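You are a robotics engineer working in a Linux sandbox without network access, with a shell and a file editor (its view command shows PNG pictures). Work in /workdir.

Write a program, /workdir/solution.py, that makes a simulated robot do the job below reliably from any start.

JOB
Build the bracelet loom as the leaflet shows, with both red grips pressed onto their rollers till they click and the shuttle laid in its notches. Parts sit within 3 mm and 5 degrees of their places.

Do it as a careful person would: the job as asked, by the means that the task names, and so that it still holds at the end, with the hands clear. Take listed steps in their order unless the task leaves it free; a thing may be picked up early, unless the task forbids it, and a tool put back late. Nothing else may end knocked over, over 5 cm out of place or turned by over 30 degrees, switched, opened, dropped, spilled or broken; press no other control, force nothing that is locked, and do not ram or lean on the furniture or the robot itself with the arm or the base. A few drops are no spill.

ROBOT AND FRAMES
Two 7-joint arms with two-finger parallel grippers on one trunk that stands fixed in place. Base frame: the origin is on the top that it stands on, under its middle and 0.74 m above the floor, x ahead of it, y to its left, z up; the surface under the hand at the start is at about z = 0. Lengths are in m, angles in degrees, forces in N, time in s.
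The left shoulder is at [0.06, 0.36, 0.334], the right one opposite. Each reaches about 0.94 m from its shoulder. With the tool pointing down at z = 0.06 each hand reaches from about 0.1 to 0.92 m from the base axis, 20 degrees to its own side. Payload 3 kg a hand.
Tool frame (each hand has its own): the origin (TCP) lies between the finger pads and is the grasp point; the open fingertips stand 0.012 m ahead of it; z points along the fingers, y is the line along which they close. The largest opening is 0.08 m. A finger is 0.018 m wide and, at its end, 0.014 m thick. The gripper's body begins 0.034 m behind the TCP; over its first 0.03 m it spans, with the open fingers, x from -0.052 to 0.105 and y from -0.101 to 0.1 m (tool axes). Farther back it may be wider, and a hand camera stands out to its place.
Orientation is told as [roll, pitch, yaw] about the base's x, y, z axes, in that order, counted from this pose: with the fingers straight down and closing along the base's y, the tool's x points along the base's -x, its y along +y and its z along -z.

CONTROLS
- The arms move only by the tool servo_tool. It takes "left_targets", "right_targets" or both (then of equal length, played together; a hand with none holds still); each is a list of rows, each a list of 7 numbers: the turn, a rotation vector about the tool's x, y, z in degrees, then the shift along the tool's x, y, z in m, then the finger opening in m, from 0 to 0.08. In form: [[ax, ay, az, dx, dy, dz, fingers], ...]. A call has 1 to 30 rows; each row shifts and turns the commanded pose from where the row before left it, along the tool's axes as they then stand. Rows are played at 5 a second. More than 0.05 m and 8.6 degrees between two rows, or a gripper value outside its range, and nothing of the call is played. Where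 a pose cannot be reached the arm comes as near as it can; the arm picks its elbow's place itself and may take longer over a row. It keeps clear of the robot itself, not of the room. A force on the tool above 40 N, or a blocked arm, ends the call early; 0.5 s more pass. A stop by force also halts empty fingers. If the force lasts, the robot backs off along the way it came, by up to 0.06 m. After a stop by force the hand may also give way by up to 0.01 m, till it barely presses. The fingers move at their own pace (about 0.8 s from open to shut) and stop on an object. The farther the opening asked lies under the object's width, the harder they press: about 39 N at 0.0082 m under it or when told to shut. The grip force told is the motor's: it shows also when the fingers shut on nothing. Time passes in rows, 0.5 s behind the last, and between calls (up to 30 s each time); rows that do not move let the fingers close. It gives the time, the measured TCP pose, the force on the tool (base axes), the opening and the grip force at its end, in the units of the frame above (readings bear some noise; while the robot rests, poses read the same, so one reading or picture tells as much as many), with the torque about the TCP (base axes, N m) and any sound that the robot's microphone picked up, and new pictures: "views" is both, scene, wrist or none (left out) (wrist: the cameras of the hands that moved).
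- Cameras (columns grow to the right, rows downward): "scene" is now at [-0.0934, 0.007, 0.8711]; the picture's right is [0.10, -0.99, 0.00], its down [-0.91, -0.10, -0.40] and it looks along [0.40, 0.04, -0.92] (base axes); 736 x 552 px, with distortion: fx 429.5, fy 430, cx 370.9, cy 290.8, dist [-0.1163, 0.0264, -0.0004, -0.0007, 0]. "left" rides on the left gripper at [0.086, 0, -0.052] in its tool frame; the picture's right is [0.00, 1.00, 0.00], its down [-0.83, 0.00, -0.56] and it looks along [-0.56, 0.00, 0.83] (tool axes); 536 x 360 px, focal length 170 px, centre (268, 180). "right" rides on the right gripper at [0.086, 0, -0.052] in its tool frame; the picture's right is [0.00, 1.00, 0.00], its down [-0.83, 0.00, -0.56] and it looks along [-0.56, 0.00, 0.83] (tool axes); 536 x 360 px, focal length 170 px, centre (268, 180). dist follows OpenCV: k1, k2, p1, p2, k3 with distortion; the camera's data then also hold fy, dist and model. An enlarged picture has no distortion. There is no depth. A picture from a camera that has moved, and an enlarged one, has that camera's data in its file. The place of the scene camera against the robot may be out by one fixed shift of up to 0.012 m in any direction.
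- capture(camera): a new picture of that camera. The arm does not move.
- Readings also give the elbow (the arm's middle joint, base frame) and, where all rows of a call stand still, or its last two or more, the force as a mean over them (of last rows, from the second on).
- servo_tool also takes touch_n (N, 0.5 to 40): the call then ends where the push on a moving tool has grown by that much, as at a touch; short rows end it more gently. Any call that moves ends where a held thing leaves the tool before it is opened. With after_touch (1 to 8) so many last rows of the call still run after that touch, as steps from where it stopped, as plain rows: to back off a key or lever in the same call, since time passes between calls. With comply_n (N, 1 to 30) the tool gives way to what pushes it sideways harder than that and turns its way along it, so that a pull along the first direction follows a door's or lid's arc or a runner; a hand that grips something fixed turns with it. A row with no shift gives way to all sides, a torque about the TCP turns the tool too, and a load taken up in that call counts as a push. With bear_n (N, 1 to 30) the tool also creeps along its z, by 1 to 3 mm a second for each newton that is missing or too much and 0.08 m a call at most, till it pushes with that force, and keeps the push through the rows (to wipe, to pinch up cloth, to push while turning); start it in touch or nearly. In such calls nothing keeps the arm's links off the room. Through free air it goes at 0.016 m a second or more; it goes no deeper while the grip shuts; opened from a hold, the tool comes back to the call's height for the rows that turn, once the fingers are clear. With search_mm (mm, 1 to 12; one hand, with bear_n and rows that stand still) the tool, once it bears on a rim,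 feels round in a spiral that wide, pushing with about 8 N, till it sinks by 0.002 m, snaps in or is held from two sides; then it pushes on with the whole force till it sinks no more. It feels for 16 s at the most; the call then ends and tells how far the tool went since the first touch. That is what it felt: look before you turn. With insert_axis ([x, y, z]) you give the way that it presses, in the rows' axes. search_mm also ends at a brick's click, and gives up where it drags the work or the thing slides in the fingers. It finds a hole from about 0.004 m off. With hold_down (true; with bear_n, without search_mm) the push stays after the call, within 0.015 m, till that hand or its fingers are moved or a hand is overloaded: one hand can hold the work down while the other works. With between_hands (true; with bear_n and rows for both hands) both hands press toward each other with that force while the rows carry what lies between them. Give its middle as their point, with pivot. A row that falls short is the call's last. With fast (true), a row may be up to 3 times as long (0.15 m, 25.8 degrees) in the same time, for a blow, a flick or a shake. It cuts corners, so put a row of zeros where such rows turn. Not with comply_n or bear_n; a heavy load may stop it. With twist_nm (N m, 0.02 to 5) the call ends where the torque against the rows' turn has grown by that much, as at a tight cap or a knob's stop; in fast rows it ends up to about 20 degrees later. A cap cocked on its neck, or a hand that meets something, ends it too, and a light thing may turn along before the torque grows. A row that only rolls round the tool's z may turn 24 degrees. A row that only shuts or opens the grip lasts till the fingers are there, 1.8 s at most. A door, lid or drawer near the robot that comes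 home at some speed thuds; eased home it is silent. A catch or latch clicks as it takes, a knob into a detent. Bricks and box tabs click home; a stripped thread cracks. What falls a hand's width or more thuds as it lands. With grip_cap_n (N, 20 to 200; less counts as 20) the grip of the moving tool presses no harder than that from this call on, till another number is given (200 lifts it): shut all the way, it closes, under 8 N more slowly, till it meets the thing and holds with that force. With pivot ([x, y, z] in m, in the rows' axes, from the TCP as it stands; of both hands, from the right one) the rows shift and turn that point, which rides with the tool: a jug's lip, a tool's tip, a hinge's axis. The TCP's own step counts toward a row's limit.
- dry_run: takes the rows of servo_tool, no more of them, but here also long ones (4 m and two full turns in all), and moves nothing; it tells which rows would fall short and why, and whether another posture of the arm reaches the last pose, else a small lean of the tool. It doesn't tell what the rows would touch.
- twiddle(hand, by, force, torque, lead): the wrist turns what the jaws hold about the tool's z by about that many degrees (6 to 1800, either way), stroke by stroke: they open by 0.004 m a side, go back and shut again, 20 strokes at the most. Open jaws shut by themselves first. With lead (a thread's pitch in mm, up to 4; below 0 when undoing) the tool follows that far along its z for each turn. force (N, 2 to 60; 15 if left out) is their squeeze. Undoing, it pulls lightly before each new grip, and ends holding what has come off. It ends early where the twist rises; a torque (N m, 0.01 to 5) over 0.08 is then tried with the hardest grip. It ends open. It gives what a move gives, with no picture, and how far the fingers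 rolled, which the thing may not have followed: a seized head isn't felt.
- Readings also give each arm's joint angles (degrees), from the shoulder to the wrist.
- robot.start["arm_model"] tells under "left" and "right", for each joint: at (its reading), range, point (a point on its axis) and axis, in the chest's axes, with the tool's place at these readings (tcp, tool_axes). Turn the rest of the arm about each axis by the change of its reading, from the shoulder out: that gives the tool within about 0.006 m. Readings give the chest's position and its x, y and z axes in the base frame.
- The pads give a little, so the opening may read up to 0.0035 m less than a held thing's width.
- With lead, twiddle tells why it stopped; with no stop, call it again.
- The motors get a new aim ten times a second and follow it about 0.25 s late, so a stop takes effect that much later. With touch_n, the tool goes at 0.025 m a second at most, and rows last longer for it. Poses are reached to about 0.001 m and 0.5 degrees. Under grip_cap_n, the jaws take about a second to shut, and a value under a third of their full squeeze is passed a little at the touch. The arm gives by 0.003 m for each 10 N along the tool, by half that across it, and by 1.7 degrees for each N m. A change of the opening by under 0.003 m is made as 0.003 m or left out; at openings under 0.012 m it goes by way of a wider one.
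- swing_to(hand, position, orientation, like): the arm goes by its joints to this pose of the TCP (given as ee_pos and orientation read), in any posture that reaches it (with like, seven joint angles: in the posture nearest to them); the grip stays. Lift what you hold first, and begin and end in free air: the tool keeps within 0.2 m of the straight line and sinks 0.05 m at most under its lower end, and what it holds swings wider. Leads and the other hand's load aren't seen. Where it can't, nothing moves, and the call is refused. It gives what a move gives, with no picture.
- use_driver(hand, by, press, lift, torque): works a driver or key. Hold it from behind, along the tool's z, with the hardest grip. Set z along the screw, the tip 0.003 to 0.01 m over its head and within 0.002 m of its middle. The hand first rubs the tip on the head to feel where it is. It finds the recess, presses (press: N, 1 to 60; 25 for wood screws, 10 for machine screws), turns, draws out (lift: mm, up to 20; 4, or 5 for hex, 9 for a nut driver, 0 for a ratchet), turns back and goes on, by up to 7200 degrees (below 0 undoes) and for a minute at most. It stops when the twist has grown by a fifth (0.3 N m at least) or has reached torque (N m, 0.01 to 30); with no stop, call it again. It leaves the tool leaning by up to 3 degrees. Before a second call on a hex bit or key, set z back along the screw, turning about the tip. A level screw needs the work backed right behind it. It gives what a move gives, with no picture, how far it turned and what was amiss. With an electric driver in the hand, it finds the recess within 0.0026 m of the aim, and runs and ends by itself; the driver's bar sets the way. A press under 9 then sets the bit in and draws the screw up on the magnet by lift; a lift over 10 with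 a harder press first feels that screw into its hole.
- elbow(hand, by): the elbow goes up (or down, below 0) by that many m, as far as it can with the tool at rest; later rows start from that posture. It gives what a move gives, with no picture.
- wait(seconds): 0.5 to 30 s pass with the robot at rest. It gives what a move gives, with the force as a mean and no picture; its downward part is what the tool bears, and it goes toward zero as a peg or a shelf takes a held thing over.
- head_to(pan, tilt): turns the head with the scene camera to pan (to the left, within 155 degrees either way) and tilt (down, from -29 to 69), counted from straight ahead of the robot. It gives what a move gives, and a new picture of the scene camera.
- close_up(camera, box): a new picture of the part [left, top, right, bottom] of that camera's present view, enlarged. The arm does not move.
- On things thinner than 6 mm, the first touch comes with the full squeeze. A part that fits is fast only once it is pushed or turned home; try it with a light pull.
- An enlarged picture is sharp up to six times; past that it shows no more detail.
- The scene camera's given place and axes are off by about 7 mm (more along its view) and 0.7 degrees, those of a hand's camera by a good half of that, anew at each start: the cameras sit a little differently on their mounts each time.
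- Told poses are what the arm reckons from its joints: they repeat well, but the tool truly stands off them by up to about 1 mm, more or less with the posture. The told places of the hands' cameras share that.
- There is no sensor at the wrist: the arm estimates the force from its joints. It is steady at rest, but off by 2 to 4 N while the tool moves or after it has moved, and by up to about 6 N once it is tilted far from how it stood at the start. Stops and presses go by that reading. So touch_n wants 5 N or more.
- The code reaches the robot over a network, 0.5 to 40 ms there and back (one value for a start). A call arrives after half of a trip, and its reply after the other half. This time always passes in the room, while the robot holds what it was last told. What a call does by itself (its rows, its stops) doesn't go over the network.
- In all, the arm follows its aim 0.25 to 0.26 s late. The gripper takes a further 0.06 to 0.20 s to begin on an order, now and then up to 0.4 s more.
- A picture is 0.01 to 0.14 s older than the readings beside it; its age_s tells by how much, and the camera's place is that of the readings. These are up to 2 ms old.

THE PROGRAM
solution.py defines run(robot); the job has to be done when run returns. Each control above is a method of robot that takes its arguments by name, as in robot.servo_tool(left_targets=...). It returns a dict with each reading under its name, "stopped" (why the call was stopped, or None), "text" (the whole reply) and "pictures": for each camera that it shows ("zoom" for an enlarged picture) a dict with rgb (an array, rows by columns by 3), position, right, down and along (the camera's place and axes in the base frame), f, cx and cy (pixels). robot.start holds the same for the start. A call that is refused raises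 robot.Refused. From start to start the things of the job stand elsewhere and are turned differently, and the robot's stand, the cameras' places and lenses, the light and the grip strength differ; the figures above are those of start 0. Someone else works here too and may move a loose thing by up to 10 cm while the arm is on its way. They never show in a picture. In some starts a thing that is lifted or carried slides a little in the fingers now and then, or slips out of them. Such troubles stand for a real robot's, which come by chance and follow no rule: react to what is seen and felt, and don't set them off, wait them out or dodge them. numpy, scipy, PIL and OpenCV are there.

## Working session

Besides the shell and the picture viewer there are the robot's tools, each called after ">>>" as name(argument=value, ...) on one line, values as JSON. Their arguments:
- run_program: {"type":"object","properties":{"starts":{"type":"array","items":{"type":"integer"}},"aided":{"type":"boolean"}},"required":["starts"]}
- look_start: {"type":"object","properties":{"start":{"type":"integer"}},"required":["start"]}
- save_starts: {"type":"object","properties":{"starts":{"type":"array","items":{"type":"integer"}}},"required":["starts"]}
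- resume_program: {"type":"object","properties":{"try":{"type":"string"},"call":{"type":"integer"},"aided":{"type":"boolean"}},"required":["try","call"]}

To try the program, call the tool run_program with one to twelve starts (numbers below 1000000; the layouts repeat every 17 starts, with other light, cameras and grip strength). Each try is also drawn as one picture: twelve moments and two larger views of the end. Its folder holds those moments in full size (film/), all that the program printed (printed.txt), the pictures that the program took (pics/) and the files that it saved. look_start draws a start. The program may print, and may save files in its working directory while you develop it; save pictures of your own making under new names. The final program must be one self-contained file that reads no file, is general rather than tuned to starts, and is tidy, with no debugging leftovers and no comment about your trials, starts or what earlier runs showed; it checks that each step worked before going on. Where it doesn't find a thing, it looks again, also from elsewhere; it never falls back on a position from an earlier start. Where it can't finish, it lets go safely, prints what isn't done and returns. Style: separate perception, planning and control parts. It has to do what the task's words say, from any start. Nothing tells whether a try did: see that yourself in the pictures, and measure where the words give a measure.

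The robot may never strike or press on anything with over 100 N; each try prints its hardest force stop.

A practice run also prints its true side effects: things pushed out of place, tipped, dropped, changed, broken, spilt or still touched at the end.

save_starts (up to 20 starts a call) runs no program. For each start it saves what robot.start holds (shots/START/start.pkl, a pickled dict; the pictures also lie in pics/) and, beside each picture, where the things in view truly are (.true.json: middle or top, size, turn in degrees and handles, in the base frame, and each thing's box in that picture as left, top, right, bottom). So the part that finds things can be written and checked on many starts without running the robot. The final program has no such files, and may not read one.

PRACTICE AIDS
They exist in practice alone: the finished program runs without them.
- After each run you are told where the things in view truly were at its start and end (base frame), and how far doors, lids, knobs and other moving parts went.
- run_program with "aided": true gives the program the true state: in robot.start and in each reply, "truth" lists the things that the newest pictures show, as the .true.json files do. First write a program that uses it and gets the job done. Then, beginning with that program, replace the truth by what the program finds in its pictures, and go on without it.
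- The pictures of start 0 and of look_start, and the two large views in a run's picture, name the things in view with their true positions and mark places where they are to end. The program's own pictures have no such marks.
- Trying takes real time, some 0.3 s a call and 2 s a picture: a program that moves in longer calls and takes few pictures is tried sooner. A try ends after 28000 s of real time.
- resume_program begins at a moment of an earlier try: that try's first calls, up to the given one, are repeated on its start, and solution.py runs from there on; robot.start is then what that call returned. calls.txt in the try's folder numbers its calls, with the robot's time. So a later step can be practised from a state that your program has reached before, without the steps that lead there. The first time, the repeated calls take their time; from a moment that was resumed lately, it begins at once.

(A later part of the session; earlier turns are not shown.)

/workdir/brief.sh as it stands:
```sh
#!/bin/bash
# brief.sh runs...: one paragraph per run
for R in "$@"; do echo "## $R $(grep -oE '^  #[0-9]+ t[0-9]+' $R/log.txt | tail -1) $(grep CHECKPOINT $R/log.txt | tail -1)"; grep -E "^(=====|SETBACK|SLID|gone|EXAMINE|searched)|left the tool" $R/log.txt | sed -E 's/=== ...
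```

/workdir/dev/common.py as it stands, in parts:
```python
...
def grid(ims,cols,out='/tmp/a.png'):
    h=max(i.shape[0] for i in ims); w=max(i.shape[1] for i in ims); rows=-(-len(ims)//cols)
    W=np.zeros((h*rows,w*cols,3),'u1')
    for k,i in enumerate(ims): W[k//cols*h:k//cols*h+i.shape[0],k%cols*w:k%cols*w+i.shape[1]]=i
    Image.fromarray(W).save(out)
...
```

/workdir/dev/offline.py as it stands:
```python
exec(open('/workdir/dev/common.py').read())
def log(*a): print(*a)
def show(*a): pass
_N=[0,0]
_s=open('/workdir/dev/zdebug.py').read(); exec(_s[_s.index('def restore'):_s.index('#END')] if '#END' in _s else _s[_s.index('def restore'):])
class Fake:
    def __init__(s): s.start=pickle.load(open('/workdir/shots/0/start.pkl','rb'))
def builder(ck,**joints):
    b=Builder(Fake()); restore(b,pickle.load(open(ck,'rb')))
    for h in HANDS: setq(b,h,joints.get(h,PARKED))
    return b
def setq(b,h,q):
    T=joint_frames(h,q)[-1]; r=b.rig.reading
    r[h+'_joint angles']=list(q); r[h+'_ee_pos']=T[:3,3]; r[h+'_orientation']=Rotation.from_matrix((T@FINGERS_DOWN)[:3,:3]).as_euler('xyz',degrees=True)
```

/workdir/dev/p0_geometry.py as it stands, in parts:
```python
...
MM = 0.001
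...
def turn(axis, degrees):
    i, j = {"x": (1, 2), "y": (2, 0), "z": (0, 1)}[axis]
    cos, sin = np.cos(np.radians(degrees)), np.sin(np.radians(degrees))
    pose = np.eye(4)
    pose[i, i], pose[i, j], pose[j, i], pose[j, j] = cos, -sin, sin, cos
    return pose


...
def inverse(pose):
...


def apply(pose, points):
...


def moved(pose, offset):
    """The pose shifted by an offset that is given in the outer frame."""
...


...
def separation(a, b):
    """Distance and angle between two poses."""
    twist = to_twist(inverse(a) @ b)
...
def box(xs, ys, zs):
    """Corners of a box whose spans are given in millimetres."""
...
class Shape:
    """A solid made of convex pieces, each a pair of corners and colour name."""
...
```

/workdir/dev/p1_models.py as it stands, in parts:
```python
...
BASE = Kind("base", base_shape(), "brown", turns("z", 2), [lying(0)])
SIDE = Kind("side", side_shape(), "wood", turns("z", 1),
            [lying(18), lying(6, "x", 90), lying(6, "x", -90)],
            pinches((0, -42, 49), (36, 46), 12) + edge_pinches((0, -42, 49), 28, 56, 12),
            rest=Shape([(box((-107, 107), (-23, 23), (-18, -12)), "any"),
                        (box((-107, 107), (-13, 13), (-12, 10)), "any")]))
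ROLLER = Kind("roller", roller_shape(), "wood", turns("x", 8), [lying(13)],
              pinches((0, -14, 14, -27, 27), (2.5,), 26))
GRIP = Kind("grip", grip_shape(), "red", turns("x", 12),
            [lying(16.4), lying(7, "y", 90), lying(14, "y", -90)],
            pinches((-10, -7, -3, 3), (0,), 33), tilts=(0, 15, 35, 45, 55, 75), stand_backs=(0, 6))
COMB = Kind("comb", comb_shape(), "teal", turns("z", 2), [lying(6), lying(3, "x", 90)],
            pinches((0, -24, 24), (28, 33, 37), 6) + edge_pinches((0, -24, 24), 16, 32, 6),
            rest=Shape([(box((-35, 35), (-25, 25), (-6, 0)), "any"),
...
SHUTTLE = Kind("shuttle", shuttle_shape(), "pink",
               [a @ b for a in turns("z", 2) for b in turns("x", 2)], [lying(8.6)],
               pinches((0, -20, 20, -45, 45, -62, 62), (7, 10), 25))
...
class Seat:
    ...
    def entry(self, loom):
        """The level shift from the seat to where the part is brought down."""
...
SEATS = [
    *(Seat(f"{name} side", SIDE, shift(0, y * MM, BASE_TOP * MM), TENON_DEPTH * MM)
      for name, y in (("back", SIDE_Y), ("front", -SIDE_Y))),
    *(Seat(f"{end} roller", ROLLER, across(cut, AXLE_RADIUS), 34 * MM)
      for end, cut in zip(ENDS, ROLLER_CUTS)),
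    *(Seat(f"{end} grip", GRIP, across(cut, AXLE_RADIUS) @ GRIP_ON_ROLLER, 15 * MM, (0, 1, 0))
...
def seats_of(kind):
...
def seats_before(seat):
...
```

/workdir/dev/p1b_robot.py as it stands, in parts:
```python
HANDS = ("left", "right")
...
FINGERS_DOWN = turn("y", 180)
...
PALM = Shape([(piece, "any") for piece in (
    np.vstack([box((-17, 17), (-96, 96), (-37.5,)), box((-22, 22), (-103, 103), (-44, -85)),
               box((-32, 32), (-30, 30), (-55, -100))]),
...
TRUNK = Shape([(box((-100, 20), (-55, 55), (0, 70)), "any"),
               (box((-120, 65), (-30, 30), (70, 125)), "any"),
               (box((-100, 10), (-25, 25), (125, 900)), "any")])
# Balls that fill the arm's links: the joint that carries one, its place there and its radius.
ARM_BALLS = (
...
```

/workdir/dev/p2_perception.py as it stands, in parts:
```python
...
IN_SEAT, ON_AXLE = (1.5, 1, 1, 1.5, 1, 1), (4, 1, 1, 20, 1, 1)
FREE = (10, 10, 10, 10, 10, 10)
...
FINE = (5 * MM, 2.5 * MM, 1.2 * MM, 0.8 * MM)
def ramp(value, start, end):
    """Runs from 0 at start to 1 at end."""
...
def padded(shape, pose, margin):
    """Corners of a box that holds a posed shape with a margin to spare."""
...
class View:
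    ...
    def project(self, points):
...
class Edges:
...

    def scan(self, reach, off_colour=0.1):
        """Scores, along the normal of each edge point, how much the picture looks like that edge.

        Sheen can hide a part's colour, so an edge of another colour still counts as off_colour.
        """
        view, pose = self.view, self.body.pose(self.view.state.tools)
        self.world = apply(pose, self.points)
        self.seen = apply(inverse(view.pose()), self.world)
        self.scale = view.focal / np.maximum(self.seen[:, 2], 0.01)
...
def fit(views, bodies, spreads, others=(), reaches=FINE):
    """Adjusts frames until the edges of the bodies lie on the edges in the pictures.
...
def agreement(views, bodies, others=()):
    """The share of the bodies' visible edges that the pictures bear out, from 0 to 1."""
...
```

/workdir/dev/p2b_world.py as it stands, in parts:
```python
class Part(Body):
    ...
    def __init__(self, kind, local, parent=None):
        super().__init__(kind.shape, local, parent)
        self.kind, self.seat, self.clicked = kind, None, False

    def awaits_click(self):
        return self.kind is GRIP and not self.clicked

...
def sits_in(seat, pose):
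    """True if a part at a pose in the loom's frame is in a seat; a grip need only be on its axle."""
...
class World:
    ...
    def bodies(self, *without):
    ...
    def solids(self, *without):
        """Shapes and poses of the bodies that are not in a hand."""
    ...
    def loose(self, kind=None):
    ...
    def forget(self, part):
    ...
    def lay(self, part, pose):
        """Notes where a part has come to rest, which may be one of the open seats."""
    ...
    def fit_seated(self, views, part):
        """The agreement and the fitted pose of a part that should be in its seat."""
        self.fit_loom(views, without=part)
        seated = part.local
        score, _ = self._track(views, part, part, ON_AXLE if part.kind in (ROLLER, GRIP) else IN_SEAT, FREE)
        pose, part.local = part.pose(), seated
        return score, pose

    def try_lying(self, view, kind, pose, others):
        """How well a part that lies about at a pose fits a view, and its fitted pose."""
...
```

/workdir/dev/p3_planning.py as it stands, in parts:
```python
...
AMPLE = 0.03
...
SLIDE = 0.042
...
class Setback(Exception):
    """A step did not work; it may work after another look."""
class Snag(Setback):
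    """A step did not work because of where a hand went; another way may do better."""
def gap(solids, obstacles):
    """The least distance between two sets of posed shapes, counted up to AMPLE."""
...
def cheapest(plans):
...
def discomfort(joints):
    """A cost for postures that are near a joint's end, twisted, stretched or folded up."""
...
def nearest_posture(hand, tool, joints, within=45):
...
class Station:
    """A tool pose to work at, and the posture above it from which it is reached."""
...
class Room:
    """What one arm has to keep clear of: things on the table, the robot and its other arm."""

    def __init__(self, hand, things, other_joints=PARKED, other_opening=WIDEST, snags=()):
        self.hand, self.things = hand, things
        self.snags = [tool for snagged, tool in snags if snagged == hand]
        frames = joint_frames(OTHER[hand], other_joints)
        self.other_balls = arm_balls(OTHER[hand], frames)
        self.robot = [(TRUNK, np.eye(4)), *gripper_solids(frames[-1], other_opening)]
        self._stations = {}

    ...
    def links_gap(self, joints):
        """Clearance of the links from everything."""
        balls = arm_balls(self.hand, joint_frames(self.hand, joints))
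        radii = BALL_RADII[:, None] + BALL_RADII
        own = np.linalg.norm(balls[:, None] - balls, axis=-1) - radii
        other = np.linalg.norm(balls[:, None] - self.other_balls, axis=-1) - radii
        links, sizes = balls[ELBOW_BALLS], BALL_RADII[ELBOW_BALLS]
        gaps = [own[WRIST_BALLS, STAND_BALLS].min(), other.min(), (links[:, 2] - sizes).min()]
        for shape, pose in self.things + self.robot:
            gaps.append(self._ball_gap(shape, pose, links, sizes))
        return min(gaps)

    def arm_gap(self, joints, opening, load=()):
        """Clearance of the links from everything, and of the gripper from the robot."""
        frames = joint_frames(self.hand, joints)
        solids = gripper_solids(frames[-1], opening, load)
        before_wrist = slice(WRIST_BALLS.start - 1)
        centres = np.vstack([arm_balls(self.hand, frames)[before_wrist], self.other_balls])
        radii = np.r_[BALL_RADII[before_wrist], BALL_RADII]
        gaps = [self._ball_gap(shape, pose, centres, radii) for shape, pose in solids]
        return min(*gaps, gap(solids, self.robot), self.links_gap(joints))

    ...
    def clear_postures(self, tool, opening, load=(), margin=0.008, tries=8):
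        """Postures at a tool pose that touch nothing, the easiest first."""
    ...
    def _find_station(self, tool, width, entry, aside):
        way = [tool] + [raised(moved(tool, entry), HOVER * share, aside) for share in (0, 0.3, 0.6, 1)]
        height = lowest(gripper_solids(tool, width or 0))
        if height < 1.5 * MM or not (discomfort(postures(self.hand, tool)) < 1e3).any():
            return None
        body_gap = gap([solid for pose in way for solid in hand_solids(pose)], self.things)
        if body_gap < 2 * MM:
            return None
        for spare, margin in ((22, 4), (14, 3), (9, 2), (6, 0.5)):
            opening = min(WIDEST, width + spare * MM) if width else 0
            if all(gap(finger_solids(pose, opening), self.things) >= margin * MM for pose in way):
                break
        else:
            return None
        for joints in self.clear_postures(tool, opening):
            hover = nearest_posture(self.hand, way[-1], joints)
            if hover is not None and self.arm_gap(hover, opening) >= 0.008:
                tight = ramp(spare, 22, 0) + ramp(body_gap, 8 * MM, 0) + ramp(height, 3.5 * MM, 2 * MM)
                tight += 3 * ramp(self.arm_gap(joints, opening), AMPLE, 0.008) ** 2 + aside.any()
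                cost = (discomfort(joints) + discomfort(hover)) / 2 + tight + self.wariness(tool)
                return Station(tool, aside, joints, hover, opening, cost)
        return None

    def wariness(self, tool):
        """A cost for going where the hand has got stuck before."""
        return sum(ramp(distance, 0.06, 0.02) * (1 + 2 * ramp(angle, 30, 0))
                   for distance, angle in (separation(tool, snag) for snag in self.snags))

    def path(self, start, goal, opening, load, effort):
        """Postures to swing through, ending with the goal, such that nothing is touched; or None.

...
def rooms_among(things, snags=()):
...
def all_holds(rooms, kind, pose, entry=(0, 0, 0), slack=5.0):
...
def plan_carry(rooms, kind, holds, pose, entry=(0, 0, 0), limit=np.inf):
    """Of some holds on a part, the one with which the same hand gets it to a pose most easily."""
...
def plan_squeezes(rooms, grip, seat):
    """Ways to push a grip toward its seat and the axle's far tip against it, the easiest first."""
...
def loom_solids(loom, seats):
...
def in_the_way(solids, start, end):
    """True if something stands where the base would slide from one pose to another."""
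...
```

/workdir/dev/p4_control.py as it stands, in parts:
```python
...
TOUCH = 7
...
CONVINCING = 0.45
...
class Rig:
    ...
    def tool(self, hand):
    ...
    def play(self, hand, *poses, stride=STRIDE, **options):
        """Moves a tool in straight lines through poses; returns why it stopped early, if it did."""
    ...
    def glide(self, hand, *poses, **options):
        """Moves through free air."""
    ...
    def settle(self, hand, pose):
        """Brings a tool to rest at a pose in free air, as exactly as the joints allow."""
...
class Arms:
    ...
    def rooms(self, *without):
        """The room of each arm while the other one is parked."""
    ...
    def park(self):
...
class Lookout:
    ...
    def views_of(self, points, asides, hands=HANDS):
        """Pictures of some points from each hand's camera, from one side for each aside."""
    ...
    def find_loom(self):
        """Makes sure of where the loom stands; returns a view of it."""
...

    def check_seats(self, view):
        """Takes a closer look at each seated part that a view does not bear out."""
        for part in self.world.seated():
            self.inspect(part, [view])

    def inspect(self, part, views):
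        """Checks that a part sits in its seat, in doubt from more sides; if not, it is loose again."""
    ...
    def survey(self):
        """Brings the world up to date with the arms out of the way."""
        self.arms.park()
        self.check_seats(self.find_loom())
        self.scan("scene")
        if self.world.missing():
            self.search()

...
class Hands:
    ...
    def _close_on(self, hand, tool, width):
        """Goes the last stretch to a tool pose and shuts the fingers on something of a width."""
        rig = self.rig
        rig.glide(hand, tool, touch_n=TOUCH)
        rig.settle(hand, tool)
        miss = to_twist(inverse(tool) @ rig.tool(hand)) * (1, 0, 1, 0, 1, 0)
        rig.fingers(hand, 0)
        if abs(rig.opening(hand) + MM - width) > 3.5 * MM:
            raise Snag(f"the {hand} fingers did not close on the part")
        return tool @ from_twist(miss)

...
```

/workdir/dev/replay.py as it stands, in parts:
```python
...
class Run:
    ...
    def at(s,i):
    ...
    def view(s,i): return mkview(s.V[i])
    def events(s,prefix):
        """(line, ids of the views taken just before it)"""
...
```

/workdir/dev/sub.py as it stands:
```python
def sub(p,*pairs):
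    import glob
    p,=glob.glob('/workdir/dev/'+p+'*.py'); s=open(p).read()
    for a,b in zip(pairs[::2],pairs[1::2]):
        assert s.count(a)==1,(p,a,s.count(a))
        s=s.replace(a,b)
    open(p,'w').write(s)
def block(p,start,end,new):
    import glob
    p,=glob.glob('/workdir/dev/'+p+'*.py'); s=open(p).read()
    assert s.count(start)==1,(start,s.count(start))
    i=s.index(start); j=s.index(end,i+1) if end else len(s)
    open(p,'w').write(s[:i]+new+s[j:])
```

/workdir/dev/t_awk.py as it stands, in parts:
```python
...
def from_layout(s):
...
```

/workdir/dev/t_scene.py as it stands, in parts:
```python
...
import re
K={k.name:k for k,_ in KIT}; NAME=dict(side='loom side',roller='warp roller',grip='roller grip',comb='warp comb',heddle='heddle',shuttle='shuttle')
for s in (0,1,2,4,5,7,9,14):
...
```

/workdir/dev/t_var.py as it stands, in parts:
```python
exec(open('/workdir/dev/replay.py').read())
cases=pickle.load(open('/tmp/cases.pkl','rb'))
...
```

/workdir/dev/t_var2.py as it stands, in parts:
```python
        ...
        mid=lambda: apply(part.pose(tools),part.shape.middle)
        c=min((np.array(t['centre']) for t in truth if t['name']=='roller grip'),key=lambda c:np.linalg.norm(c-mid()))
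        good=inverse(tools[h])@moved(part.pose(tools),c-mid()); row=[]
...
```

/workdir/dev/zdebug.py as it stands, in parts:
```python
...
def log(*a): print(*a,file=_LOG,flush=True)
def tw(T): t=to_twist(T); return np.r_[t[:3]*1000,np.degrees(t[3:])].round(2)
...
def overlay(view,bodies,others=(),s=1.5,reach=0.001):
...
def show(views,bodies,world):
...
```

View /tmp/a.png

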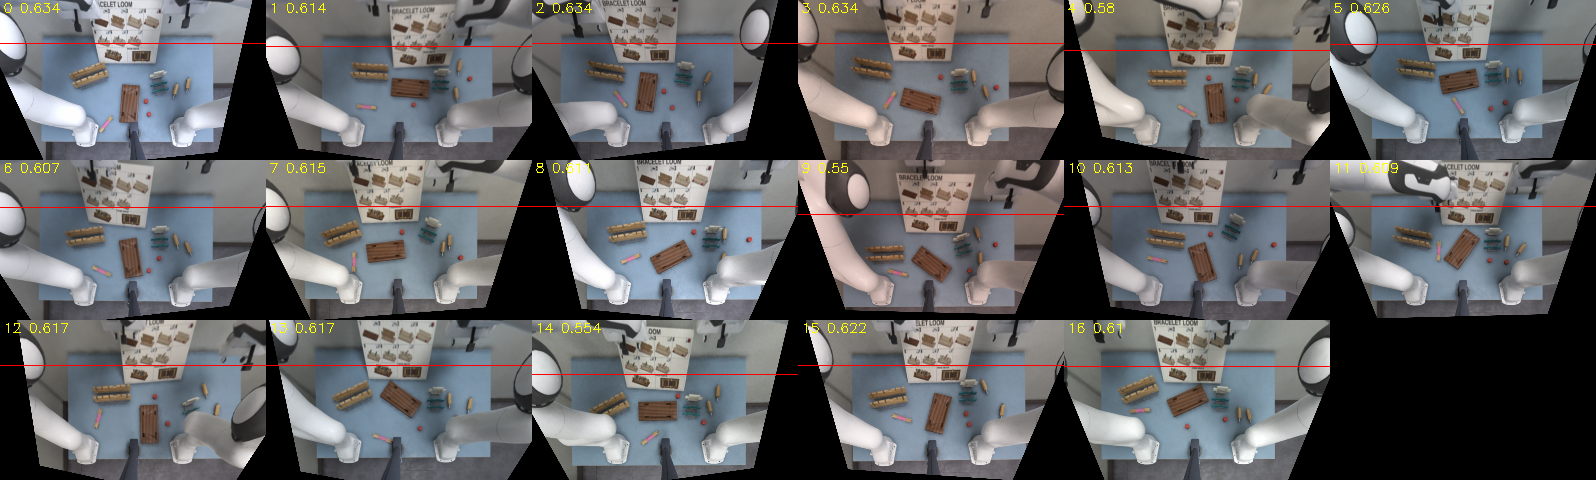

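```bash
cd /workdir; cat > /tmp/e.py <<'E'
exec(open('dev/sub.py').read())
sub('p1b','(-96, 96), (-37.5,))','(-96, 96), (-36,))','''# Balls that fill''','''WALL = Shape([(box((700, 900), (-900, 900), (0, 1000)), "any")])
# Balls that fill''')
sub('p1_','(28, 33, 37)','(28, 33, 38.3)')
sub('p3','self.robot = [(TRUNK, np.eye(4)), *gripper','self.fixtures = [(TRUNK, np.eye(4)), (WALL, np.eye(4)), *gripper','self.things + self.robot','self.things + self.fixtures','gap(solids, self.robot)','gap(solids, self.fixtures)',
'things on the table, the robot and its other arm','things on the table, the wall, the trunk and the other arm',
'and of the gripper from the robot."""','and of the gripper from the robot and the wall."""')
sub('p4','''        rig.glide(hand, tool, touch_n=TOUCH)
        rig.settle(hand, tool)
        miss =''','''        if not rig.play(hand, tool, touch_n=TOUCH):
            rig.settle(hand, tool)
        elif separation(rig.tool(hand), tool)[0] > 1.5 * MM:
            raise Snag(f"the {hand} hand touched something on its way in")
        miss =''')
E
python /tmp/e.py; grep -hB1 "row [0-9]* (row.*" runs/025_*/log.txt | cut -c1-130; cat > /tmp/t8.py <<'E'
exec(open('dev/offline.py').read())
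b=builder('runs/025_start10/ck605.pkl'); w=b.world; p=w.loose(SHUTTLE)[0]; rooms=b.arms.rooms(p)
for h in sorted(all_holds(rooms,SHUTTLE,p.local),key=lambda h:h.cost)[:14]:
    r=plan_carry(rooms,SHUTTLE,[h],w.base.local@SEATS[-1].pose); s=h.station
    print(h.hand,round(h.cost,1),r and round(r.cost,1),tw(s.tool@FINGERS_DOWN),[round(rooms[h.hand].arm_gap(j,s.opening)*1000) for j in(s.joints,s.hover_joints)])
E
python /tmp/t8.py; W=90 ./brief.sh runs/025_start1[23]
```

```text
  #608 swing_to REFUSED swing_to was refused: it found no way there; nothing moved
  #609 t986.6 servo_tool right 9  [0.255, 0.2995, 0.0984] [0.3, -0.3, -104.7] F [-1.2, 0.9, 0.8] M [-0.11, -0.16, -0.04] g 0.0474 
--
  #617 swing_to REFUSED swing_to was refused: it found no way there; nothing moved
  #618 t1009.9 servo_tool right 8  [0.2559, 0.2997, 0.0984] [-0.4, 0.1, 77.4] F [-0.5, 0.7, -0.1] M [-0.09, -0.03, -0.06] g 0.0474
--
  #369 swing_to REFUSED swing_to was refused: it found no way there; nothing moved
  #370 t569.3 servo_tool left 5  [0.3022, 0.1868, 0.4283] [6.8, -11.9, -10.9] F [-1.5, 0.8, -0.6] M [-0.03, -0.05, -0.09] g 0.0796
right 2.3 None [ 250.58  309.08   15.6    -0.     -0.   -102.57] [13, 14]
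right 2.3 None [250.58 309.08  15.6    0.    -0.    77.43] [13, 14]
right 2.7 3.6 [ 250.58  309.08   18.6    -0.     -0.   -102.57] [13, 14]
right 2.7 3.6 [250.58 309.08  18.6    0.    -0.    77.43] [13, 14]
right 2.8 None [250.58 309.08  18.6   10.13 -12.64  76.96] [13, 14]
right 2.8 None [ 250.58  309.08   18.6    13.42   10.76 -101.91] [13, 14]
right 3.0 None [ 246.23  289.56   15.6     0.     -0.   -102.57] [13, 14]
right 3.0 None [246.23 289.56  15.6    0.    -0.    77.43] [13, 14]
right 3.2 None [ 254.93  328.6    15.6    -0.     -0.   -102.57] [13, 14]
right 3.2 None [254.93 328.6   15.6    0.     0.    77.43] [13, 14]
right 3.4 4.2 [246.23 289.56  18.6    0.    -0.    77.43] [13, 14]
right 3.4 4.3 [ 246.23  289.56   18.6     0.     -0.   -102.57] [13, 14]
right 3.5 None [ 250.58  309.08   15.6    13.42   10.76 -101.91] [13, 14]
right 3.5 None [250.58 309.08  15.6   10.13 -12.64  76.96] [13, 14]
## runs/025_start12   #1479 t3117 CHECKPOINT 1462 cpu 1326
clear grip;SETBACK the grip has been moved;clear grip;front side left 0.3;back side left 0.4;left roller right 1.0;EXAMINE left roller 0.87 [ 0.58 0.55 -0.54 -10.72 -0.02 -0.18];right roller right 6.8;right roller left 3.5;EXAMINE left roller 0.87 [ 0.55 0.54 -0.59 -10.65 -0.03 -0.16];left grip right 0.7;SETBACK the grip has been moved;left grip right 1.3;SETBACK the loom is not where it was;SETBACK the loom is not where it was;EXAMINE left roller 0.9 [ 0.21 0.31 0.09 1.48 -0.04 0.06];SETBACK the loom is not where it was;SETBACK the loom is not where it was;EXAMINE left roller 0.82 [ -0.79 -0.41 -0.07 -14.15 0.2 -0.35];squeeze left grip 1.2;EXAMINE left roller 0.75 [ 1.12 0.15 0.06 -10.3 -0.14 -0.09];right grip left 18.7;EXAMINE left roller 0.77 [ 1.11 0.18 0.05 -9.88 -0.12 -0.08];right grip left 18.4;EXAMINE left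 roller 0.76 [ 1.05 0.2 -0.03 -9.54 -0.07 -0.09];right grip left 18.4;EXAMINE left roller 0.76 [ 1.12 0.15 0.02 -10.12 -0.08 -0.06];right grip left 18.4;DROP#663;SETBACK the left arm was stopped: stopped (left hand): the held thing left the tool; the c;EXAMINE left roller 0.76 [ 1.11 0.15 0.07 -9.94 -0.07 -0.06];right grip left 18.4;EXAMINE left roller 0.75 [ 1.1 0.17 0.04 -10.21 -0.18 -0.08];right grip left 18.4;EXAMINE left roller 0.76 [ 1.12 0.16 0.01 -10.23 -0.18 -0.07];right grip left 18.4;EXAMINE left roller 0.77 [ 1.15 0.18 -0.03 -10.2 -0.15 -0.07];right grip left 18.4;EXAMINE left roller 0.76 [ 1.15 0.15 0.01 -9.98 -0.11 -0.06];right grip left 18.4;EXAMINE left roller 0.77 [ 1.14 0.17 0.03 -10.05 -0.11 -0.04];right grip left 18.4;EXAMINE left roller 0.76 [ 1.1 0.19 -0.01 -9.62 -0.17 -0.08];right grip left 18.4;EXAMINE left roller 0.76 [ 1.14 0.18 -0. -10.06 -0.12 -0.06];right grip left 18.4;EXAMINE left roller 0.77 [ 1.12 0.16 -0.04 -10.41 -0.19 0. ];right grip left 18.4;EXAMINE left roller 0.77 [ 1.1 0.15 0.01 -9.89 -0.07 -0.05];right grip left 18.4;EXAMINE left roller 0.76 [ 1.14 0.15 0.03 -10.25 -0.17 -0.05];right grip left 18.4;EXAMINE left roller 0.76 [ 1.14 0.17 0.01 -9.74 -0.08 -0.09];right grip left 18.4;EXAMINE left roller 0.76 [ 1.13 0.18 0. -9.83 -0.12 -0.07];right grip left 18.4;EXAMINE left roller 0.77 [ 1.21 0.17 0.04 -10.24 -0.26 -0.04];right grip left 18.4;EXAMINE left roller 0.76 [ 1.1 0.18 0.04 -10. -0.14 -0.06];right grip left 18.4;EXAMINE left roller 0.76 [ 1.14 0.16 -0.03 -10.09 -0.11 -0.06];right grip left 18.4;EXAMINE left roller 0.77 [ 1.09 0.19 -0.02 -9.52 -0.2 -0.08];right grip left 18.4;EXAMINE left roller 0.76 [ 1.09 0.15 -0.02 -9.81 -0.2 -0.04];right grip left 18.4;EXAMINE left roller 0.76 [ 1.15 0.2 0.02 -9.78 -0.12 -0.07];right grip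 left 18.4;EXAMINE left roller 0.75 [ 1.07 0.16 -0.02 -10.23 -0.14 -0.04];right grip left 18.4;EXAMINE left roller 0.76 [ 1.08 0.16 0.05 -10.24 -0.2 -0.03];right grip left 18.4;EXAMINE left roller 0.76 [ 1.09 0.17 -0.02 -9.88 -0.18 -0.05];right grip left 18.4;DROP#1479;SETBACK the left hand was stopped: stopped in row 3 (left hand): the held thing left the t;
## runs/025_start13   #531 t958 CHECKPOINT 523 cpu 489
front side left 0.2;back side right 0.5;SLID;right roller right 1.1;left roller right 3.6 lean 15;right grip right 7.4 lean 45;SETBACK the grip has been moved;right grip right 9.6 lean 55;SLID;right grip right 0.8;SETBACK the grip has been moved;right grip right 0.8;SETBACK the grip is not seen in the hand;EXAMINE left roller 0.73 [-0.95 -0.11 -0.04 -9. 0.25 -0.21];squeeze left grip 1.5;EXAMINE left roller 0.79 [ 1.26 -0.69 0.11 12.56 0.18 0.2 ];right grip left 12.0;right grip right 7.6 lean 45;SETBACK the grip has been moved;right grip right 10.0 lean 55;DROP#436;SETBACK the right arm was stopped: stopped (right hand): the held thing left the tool; the;gone shuttle;right grip right 9.8 lean 55;right grip right 0.8;SETBACK the grip is not seen in the hand;SETBACK the grip is not seen in the hand;EXAMINE left roller 0.76 [ 1.48 -0.85 0.91 -11.7 -1.03 -0.52];SETBACK the grip is not seen in the hand;
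```

```bash
cd /workdir; for r in runs/025_*; do grep -E "^(INSPECT|EXAMINE)" $r/log.txt | grep -B1 EXAMINE | grep INSPECT | awk '!s[$2 $3 $4]++' | sed "s/^/${r:14} /; s/  */ /g"; done; cat > /tmp/t9.py <<'E'
exec(open('/workdir/dev/replay.py').read())
NAME=dict(side='loom side',roller='warp roller',grip='roller grip',comb='warp comb',heddle='heddle',shuttle='shuttle')
for p in sorted(glob.glob('runs/025_*')):
    r=Run(p[5:]); prev=None
    for i in sorted(r.W):
        s,t=r.W[i]
        if not s or not t: continue
        held=[q for q in s['parts'] if q[2] in HANDS]
        if not held: prev=None; continue
        k,T,h=held[0][:3]; tool=r.V[i][4]['tools'][h]; c=[x for x in t if x['name']==NAME[k] and np.linalg.norm(x['centre']-tool[:3,3])<.07]
        if not c: continue
        c=min(c,key=lambda x:np.linalg.norm(x['centre']-tool[:3,3])); loc=apply(inverse(tool),c['centre'])*1000
        if prev is not None and np.linalg.norm(loc-prev)>2.5: print(p[14:],i,k,'true slide',(loc-prev).round(1),c.get('tilt'))
        prev=loc
    for l,ids in r.events('track'):
        if r.lines[r.lines.index(l)+1]=='SLID': print(p[14:],ids,'SLID')
    for l,ids in r.events('loom'):
        if r.lines[r.lines.index(l)+2]=='SLID': print(p[14:],ids,'SLID')
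E
python /tmp/t9.py; grep -hB1 SLID runs/025_*/log.txt | grep track | sed -E 's/array//g; s/ +/ /g; s/, / /g'; grep ^sites runs/025_start12/log.txt
```

```text
0 INSPECT heddle ['scene'] 0.86 [ 0.6 -4.9 1.43 -4.83 -0.71 0.32]
10 INSPECT right roller ['scene'] 0.85 [ -0.42 1.35 2.57 -50.74 -0.05 -0.03]
12 INSPECT left roller ['scene'] 0.96 [ 0.16 -4.83 -8.71 19.65 -4.59 3.71]
13 INSPECT left roller ['scene'] 0.8 [ 1.4 -0.22 4.6 79.22 -0.25 -0.02]
6 INSPECT front side ['scene'] 0.94 [ 4.68 -0.36 -0.87 -0.21 0.97 0.2 ]
6 INSPECT left roller ['scene'] 0.88 [-2.65 0.59 -0.42 -0.08 0.12 0.22]
0 [43] SLID
10 98 grip true slide [2.7 0.4 3.3] 88
10 181 comb true slide [-0.5  0.3  3.9] 1
10 [100, 101] SLID
12 128 grip true slide [-0.2  1.3  3.1] 90
12 132 grip true slide [ 4.3 -1.7 -0.1] 90
13 82 roller true slide [-1.5  0.2  3. ] 92
13 [55] SLID
13 [97] SLID
4 [112, 113] SLID
track shuttle (0.15 ([ 0.76 -0.32 2.01 0.  0.34 0.08])) (0.62 ([-13.17 0.37 1.96 -0.  8.73 -0.02])) (0.72 ([-13.36 0.01 2.57 0.02 10.24 -0.18]))
track grip (0.73 ([ 4.89 -0.12 0.9  -0.02 0.21 -0.02])) (0.74 ([ 2.74 0.02 3.29 -0.  1.13 0. ])) (0.85 ([ 2.84 0.  3.01 -0.  3.39 0.03]))
track side (0.28 ([ 0.57 -1.65 3.6  -0.04 0.74 0.3 ])) (0.8 ([-4.54 -0.86 20.7  -0.06 0.91 -0.48])) (0.83 ([ 0.03 -0.89 18.85 -0.06 -0.67 -0.5 ]))
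track grip (0.34 ([-1.19 -0.25 0.71 -0.  -0.01 0. ])) (0.79 ([-7.46 -0.76 5.55 0.04 -1.22 -0.04])) (0.79 ([-7.44 -0.76 5.54 0.04 -1.29 -0.04]))
track grip (0.58 ([ 2.58 0.21 0.2  0.  0.14 -0.01])) (0.62 ([ 2.88 0.17 -0.24 0.  1.01 0. ])) (0.72 ([ 0.52 0.14 2.7  -0.01 1.61 -0.01]))
sites [(np.float64(50.9), array([0., 0., 0., 0., 0., 0.])), (np.float64(44.7), array([0., 0., 0., 0., 0., 0.]))]
```

```bash
cd /workdir; cat > /tmp/e.py <<'E'
exec(open('dev/sub.py').read())
block('p3','''        for joints in self.clear_postures(tool, opening):
            hover''','    def wariness','''        tight = ramp(spare, 22, 0) + ramp(body_gap, 8 * MM, 0) + ramp(height, 3.5 * MM, 2 * MM)
        stations = []
        for joints in self.clear_postures(tool, opening):
            hover = nearest_posture(self.hand, way[-1], joints)
            clearance = 0 if hover is None else min(self.arm_gap(stop, opening) for stop in (joints, hover))
            if clearance >= 0.008:
                cost = (discomfort(joints) + discomfort(hover)) / 2 + 4 * ramp(clearance, AMPLE, 0.008) ** 2
                stations.append(Station(tool, aside, joints, hover, opening, cost + tight + self.wariness(tool)))
            if clearance > 0.024:
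                break
        return cheapest(stations)

''')
sub('p2b','''        self.kind, self.seat, self.clicked = kind, None, False
''','''        self.kind, self.seat, self.clicked = kind, None, False
        self.last_agreement = 0.8
        self.play = ON_AXLE if kind in (ROLLER, GRIP) else IN_SEAT
''','''ON_AXLE if part.kind in (ROLLER, GRIP) else IN_SEAT, FREE)
        pose, part.local = part.pose(), seated
        return score, pose
''','''part.play, FREE)
        pose, part.local = part.pose(), seated
        return score, pose

    def looks_disturbed(self, view, part):
        """True if the scene camera bears a seated part out much less than it did last time."""
        seated, before = part.local, part.last_agreement
        fit([view], [part], {part: part.play}, self.bodies(), FINE[1:])
        part.last_agreement = agreement([view], [part], self.bodies())
        part.local = seated
        return part.last_agreement < before - 0.2
''')
block('p4','    def check_seats','    def scan(self','''    def inspect(self, part, views=()):
        """Checks that a part sits in its seat, in doubt from more sides; if not, it is loose again."""
        world, seat = self.world, part.seat
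        score, pose = world.fit_seated(views, part) if views else (0, None)
        if views: log("INSPECT", seat.name, [v.camera for v in views], round(score, 2), tw(inverse(world.base.local @ seat.pose) @ pose))
        show(views, [part], world)
        if score < CONVINCING or not sits_in(seat, inverse(world.base.local) @ pose):
            views = self.views_of(padded(part.shape, part.pose(), 0.04), (0, 0))
            self.arms.park()
            score, pose = world.fit_seated(views, part)
            log("EXAMINE", seat.name, round(score, 2), tw(inverse(world.base.local @ seat.pose) @ pose))
            show(views, [part], world)
        world.lay(part, pose)
        if score < CONVINCING:
            world.forget(part)
        if score < CONVINCING or not part.seat:
            raise Setback(f"the {seat.name} is not in its seat")

''')
sub('p4','''        self.check_seats(self.find_loom())
''','''        view = self.find_loom()
        for part in self.world.seated():
            if self.world.looks_disturbed(view, part):
                self.inspect(part)
        log("scene seats", *[round(float(part.last_agreement), 2) for part in self.world.seated()])
''')
E
python /tmp/e.py; cat > /tmp/t10.py <<'E'
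exec(open('dev/t_why.py').read().split("if __name__=='__main__':\n    b=")[0])
b=from_layout(12); w=b.world; small=[p for p in w.loose() if not p.kind.rest]; things=w.solids(w.base,*small,*w.loose(SIDE)); base=w.base.local@BASE.twins[int(sys.argv[1])]
for d,yaw in [(27,0),(27,-20),(27,20),(-3,0),(-3,-20),(-3,20),(-33,0),(-33,20),(57,20),(-63,20),(87,20)]:
    end=moved(base@turn('z',yaw),SLIDE*turn('z',d)[:3,0]); o=[]
    for seat in seats_of(GRIP):
        pose=end@seat.pose
        if pose[0,3]>.25: continue
        before=loom_solids(end,seats_before(seat)); a=cheapest(all_holds(rooms_among(things+before),GRIP,pose,seat.entry(end),0)); s=next(plan_squeezes(rooms_among([*things,*before,(GRIP.shape,pose)]),pose,pose),None)
        o+=[pose[:2,3],a and round(a.cost,1),s and round(s.cost,1)]
    print(d,yaw,'blocked',in_the_way(things,base,end),in_the_way([(TRUNK,np.eye(4))],base,end),*o,flush=True)
E
(python /tmp/t10.py 0 >/tmp/o1 & python /tmp/t10.py 1 > /tmp/o2; wait); cat /tmp/o1 /tmp/o2
```

```text
27 0 blocked False False [ 0.132 -0.035] 7.0 None
27 -20 blocked False False [ 0.159 -0.003] 3.5 None
27 20 blocked False False [ 0.119 -0.075] 4.5 None
-3 0 blocked False False [ 0.137 -0.057] 6.1 None
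-3 -20 blocked False False [ 0.163 -0.024] 3.5 None
-3 20 blocked False False [ 0.123 -0.096] 1.9 None
-33 0 blocked False False [ 0.13  -0.077] 3.3 None
-33 20 blocked False False [ 0.117 -0.117] 1.2 None
57 20 blocked False False [ 0.104 -0.059] None None
-63 20 blocked False False [ 0.1   -0.132] 1.7 None
87 20 blocked False False [ 0.083 -0.052] None None
27 0 blocked False False [ 0.134 -0.156] 1.8 None
27 -20 blocked False False [ 0.119 -0.117] 1.3 5.4
27 20 blocked False False [ 0.162 -0.188] 3.9 None
-3 0 blocked False False [ 0.139 -0.178] 2.8 None
-3 -20 blocked False False [ 0.124 -0.138] 1.8 None
-3 20 blocked False False [ 0.167 -0.209] 5.7 5.5
-33 0 blocked False False [ 0.132 -0.198] None None
-33 20 blocked False False [ 0.16 -0.23] None 7.7
57 20 blocked False False [ 0.148 -0.172] 2.8 None
-63 20 blocked False False [ 0.144 -0.245] None None
87 20 blocked False False [ 0.127 -0.165] 2.6 None
```

```bash
cd /workdir; cat > /tmp/t11.py <<'E'
exec(open('/workdir/dev/replay.py').read())
ims=[]
for name in ['025_start8','025_start14','025_start6']:
  r=Run(name)
  for l,ids in list(r.events('confirm shuttle'))[-2:-1]:
    i=ids[-1]; w=r.at(i); v=r.view(i); p=w.loose(SHUTTLE)[0]; a,p.local=w.try_lying(v,SHUTTLE,p.local,w.bodies(p)); print(a); ims.append(overlay(v,[p],w.bodies(),1.0))
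  l,ids=list(r.events('INSPECT'))[-1]; w=r.at(ids[0]); vs=[r.view(i) for i in ids]; p=w.seated(SHUTTLE)[0]; a,T=w.fit_seated(vs,p); p.local=inverse(w.base.local)@T; print(a,ids)
  for v in vs[:2]:
    c=v.project(T[:3,3]); ims.append(cv2.getRectSubPix(overlay(v,[p],w.bodies(),3),(536,360),tuple(3*c+1)))
grid(ims,3)
E
sed -i 's/if len(w)>2 and w\[1\]==.view.:/if len(w)>2 and w[0][0]=="#" and w[1]!="view" and "INSPECT" in prefix: continue\n            &/' dev/replay.py; python /tmp/t11.py
```

```text
0.8241025222875581Traceback (most recent call last):
  File "/tmp/t11.py", line 7, in <module>
    l,ids=list(r.events('INSPECT'))[-1]; w=r.at(ids[0]); vs=[r.view(i) for i in ids]; p=w.seated(SHUTTLE)[0]; a,T=w.fit_seated(vs,p); p.local=inverse(w.base.local)@T; print(a,ids)
          ~~~~~~~~~~~~~~~~~~~~~~~~~^^^^
IndexError: list index out of range
```

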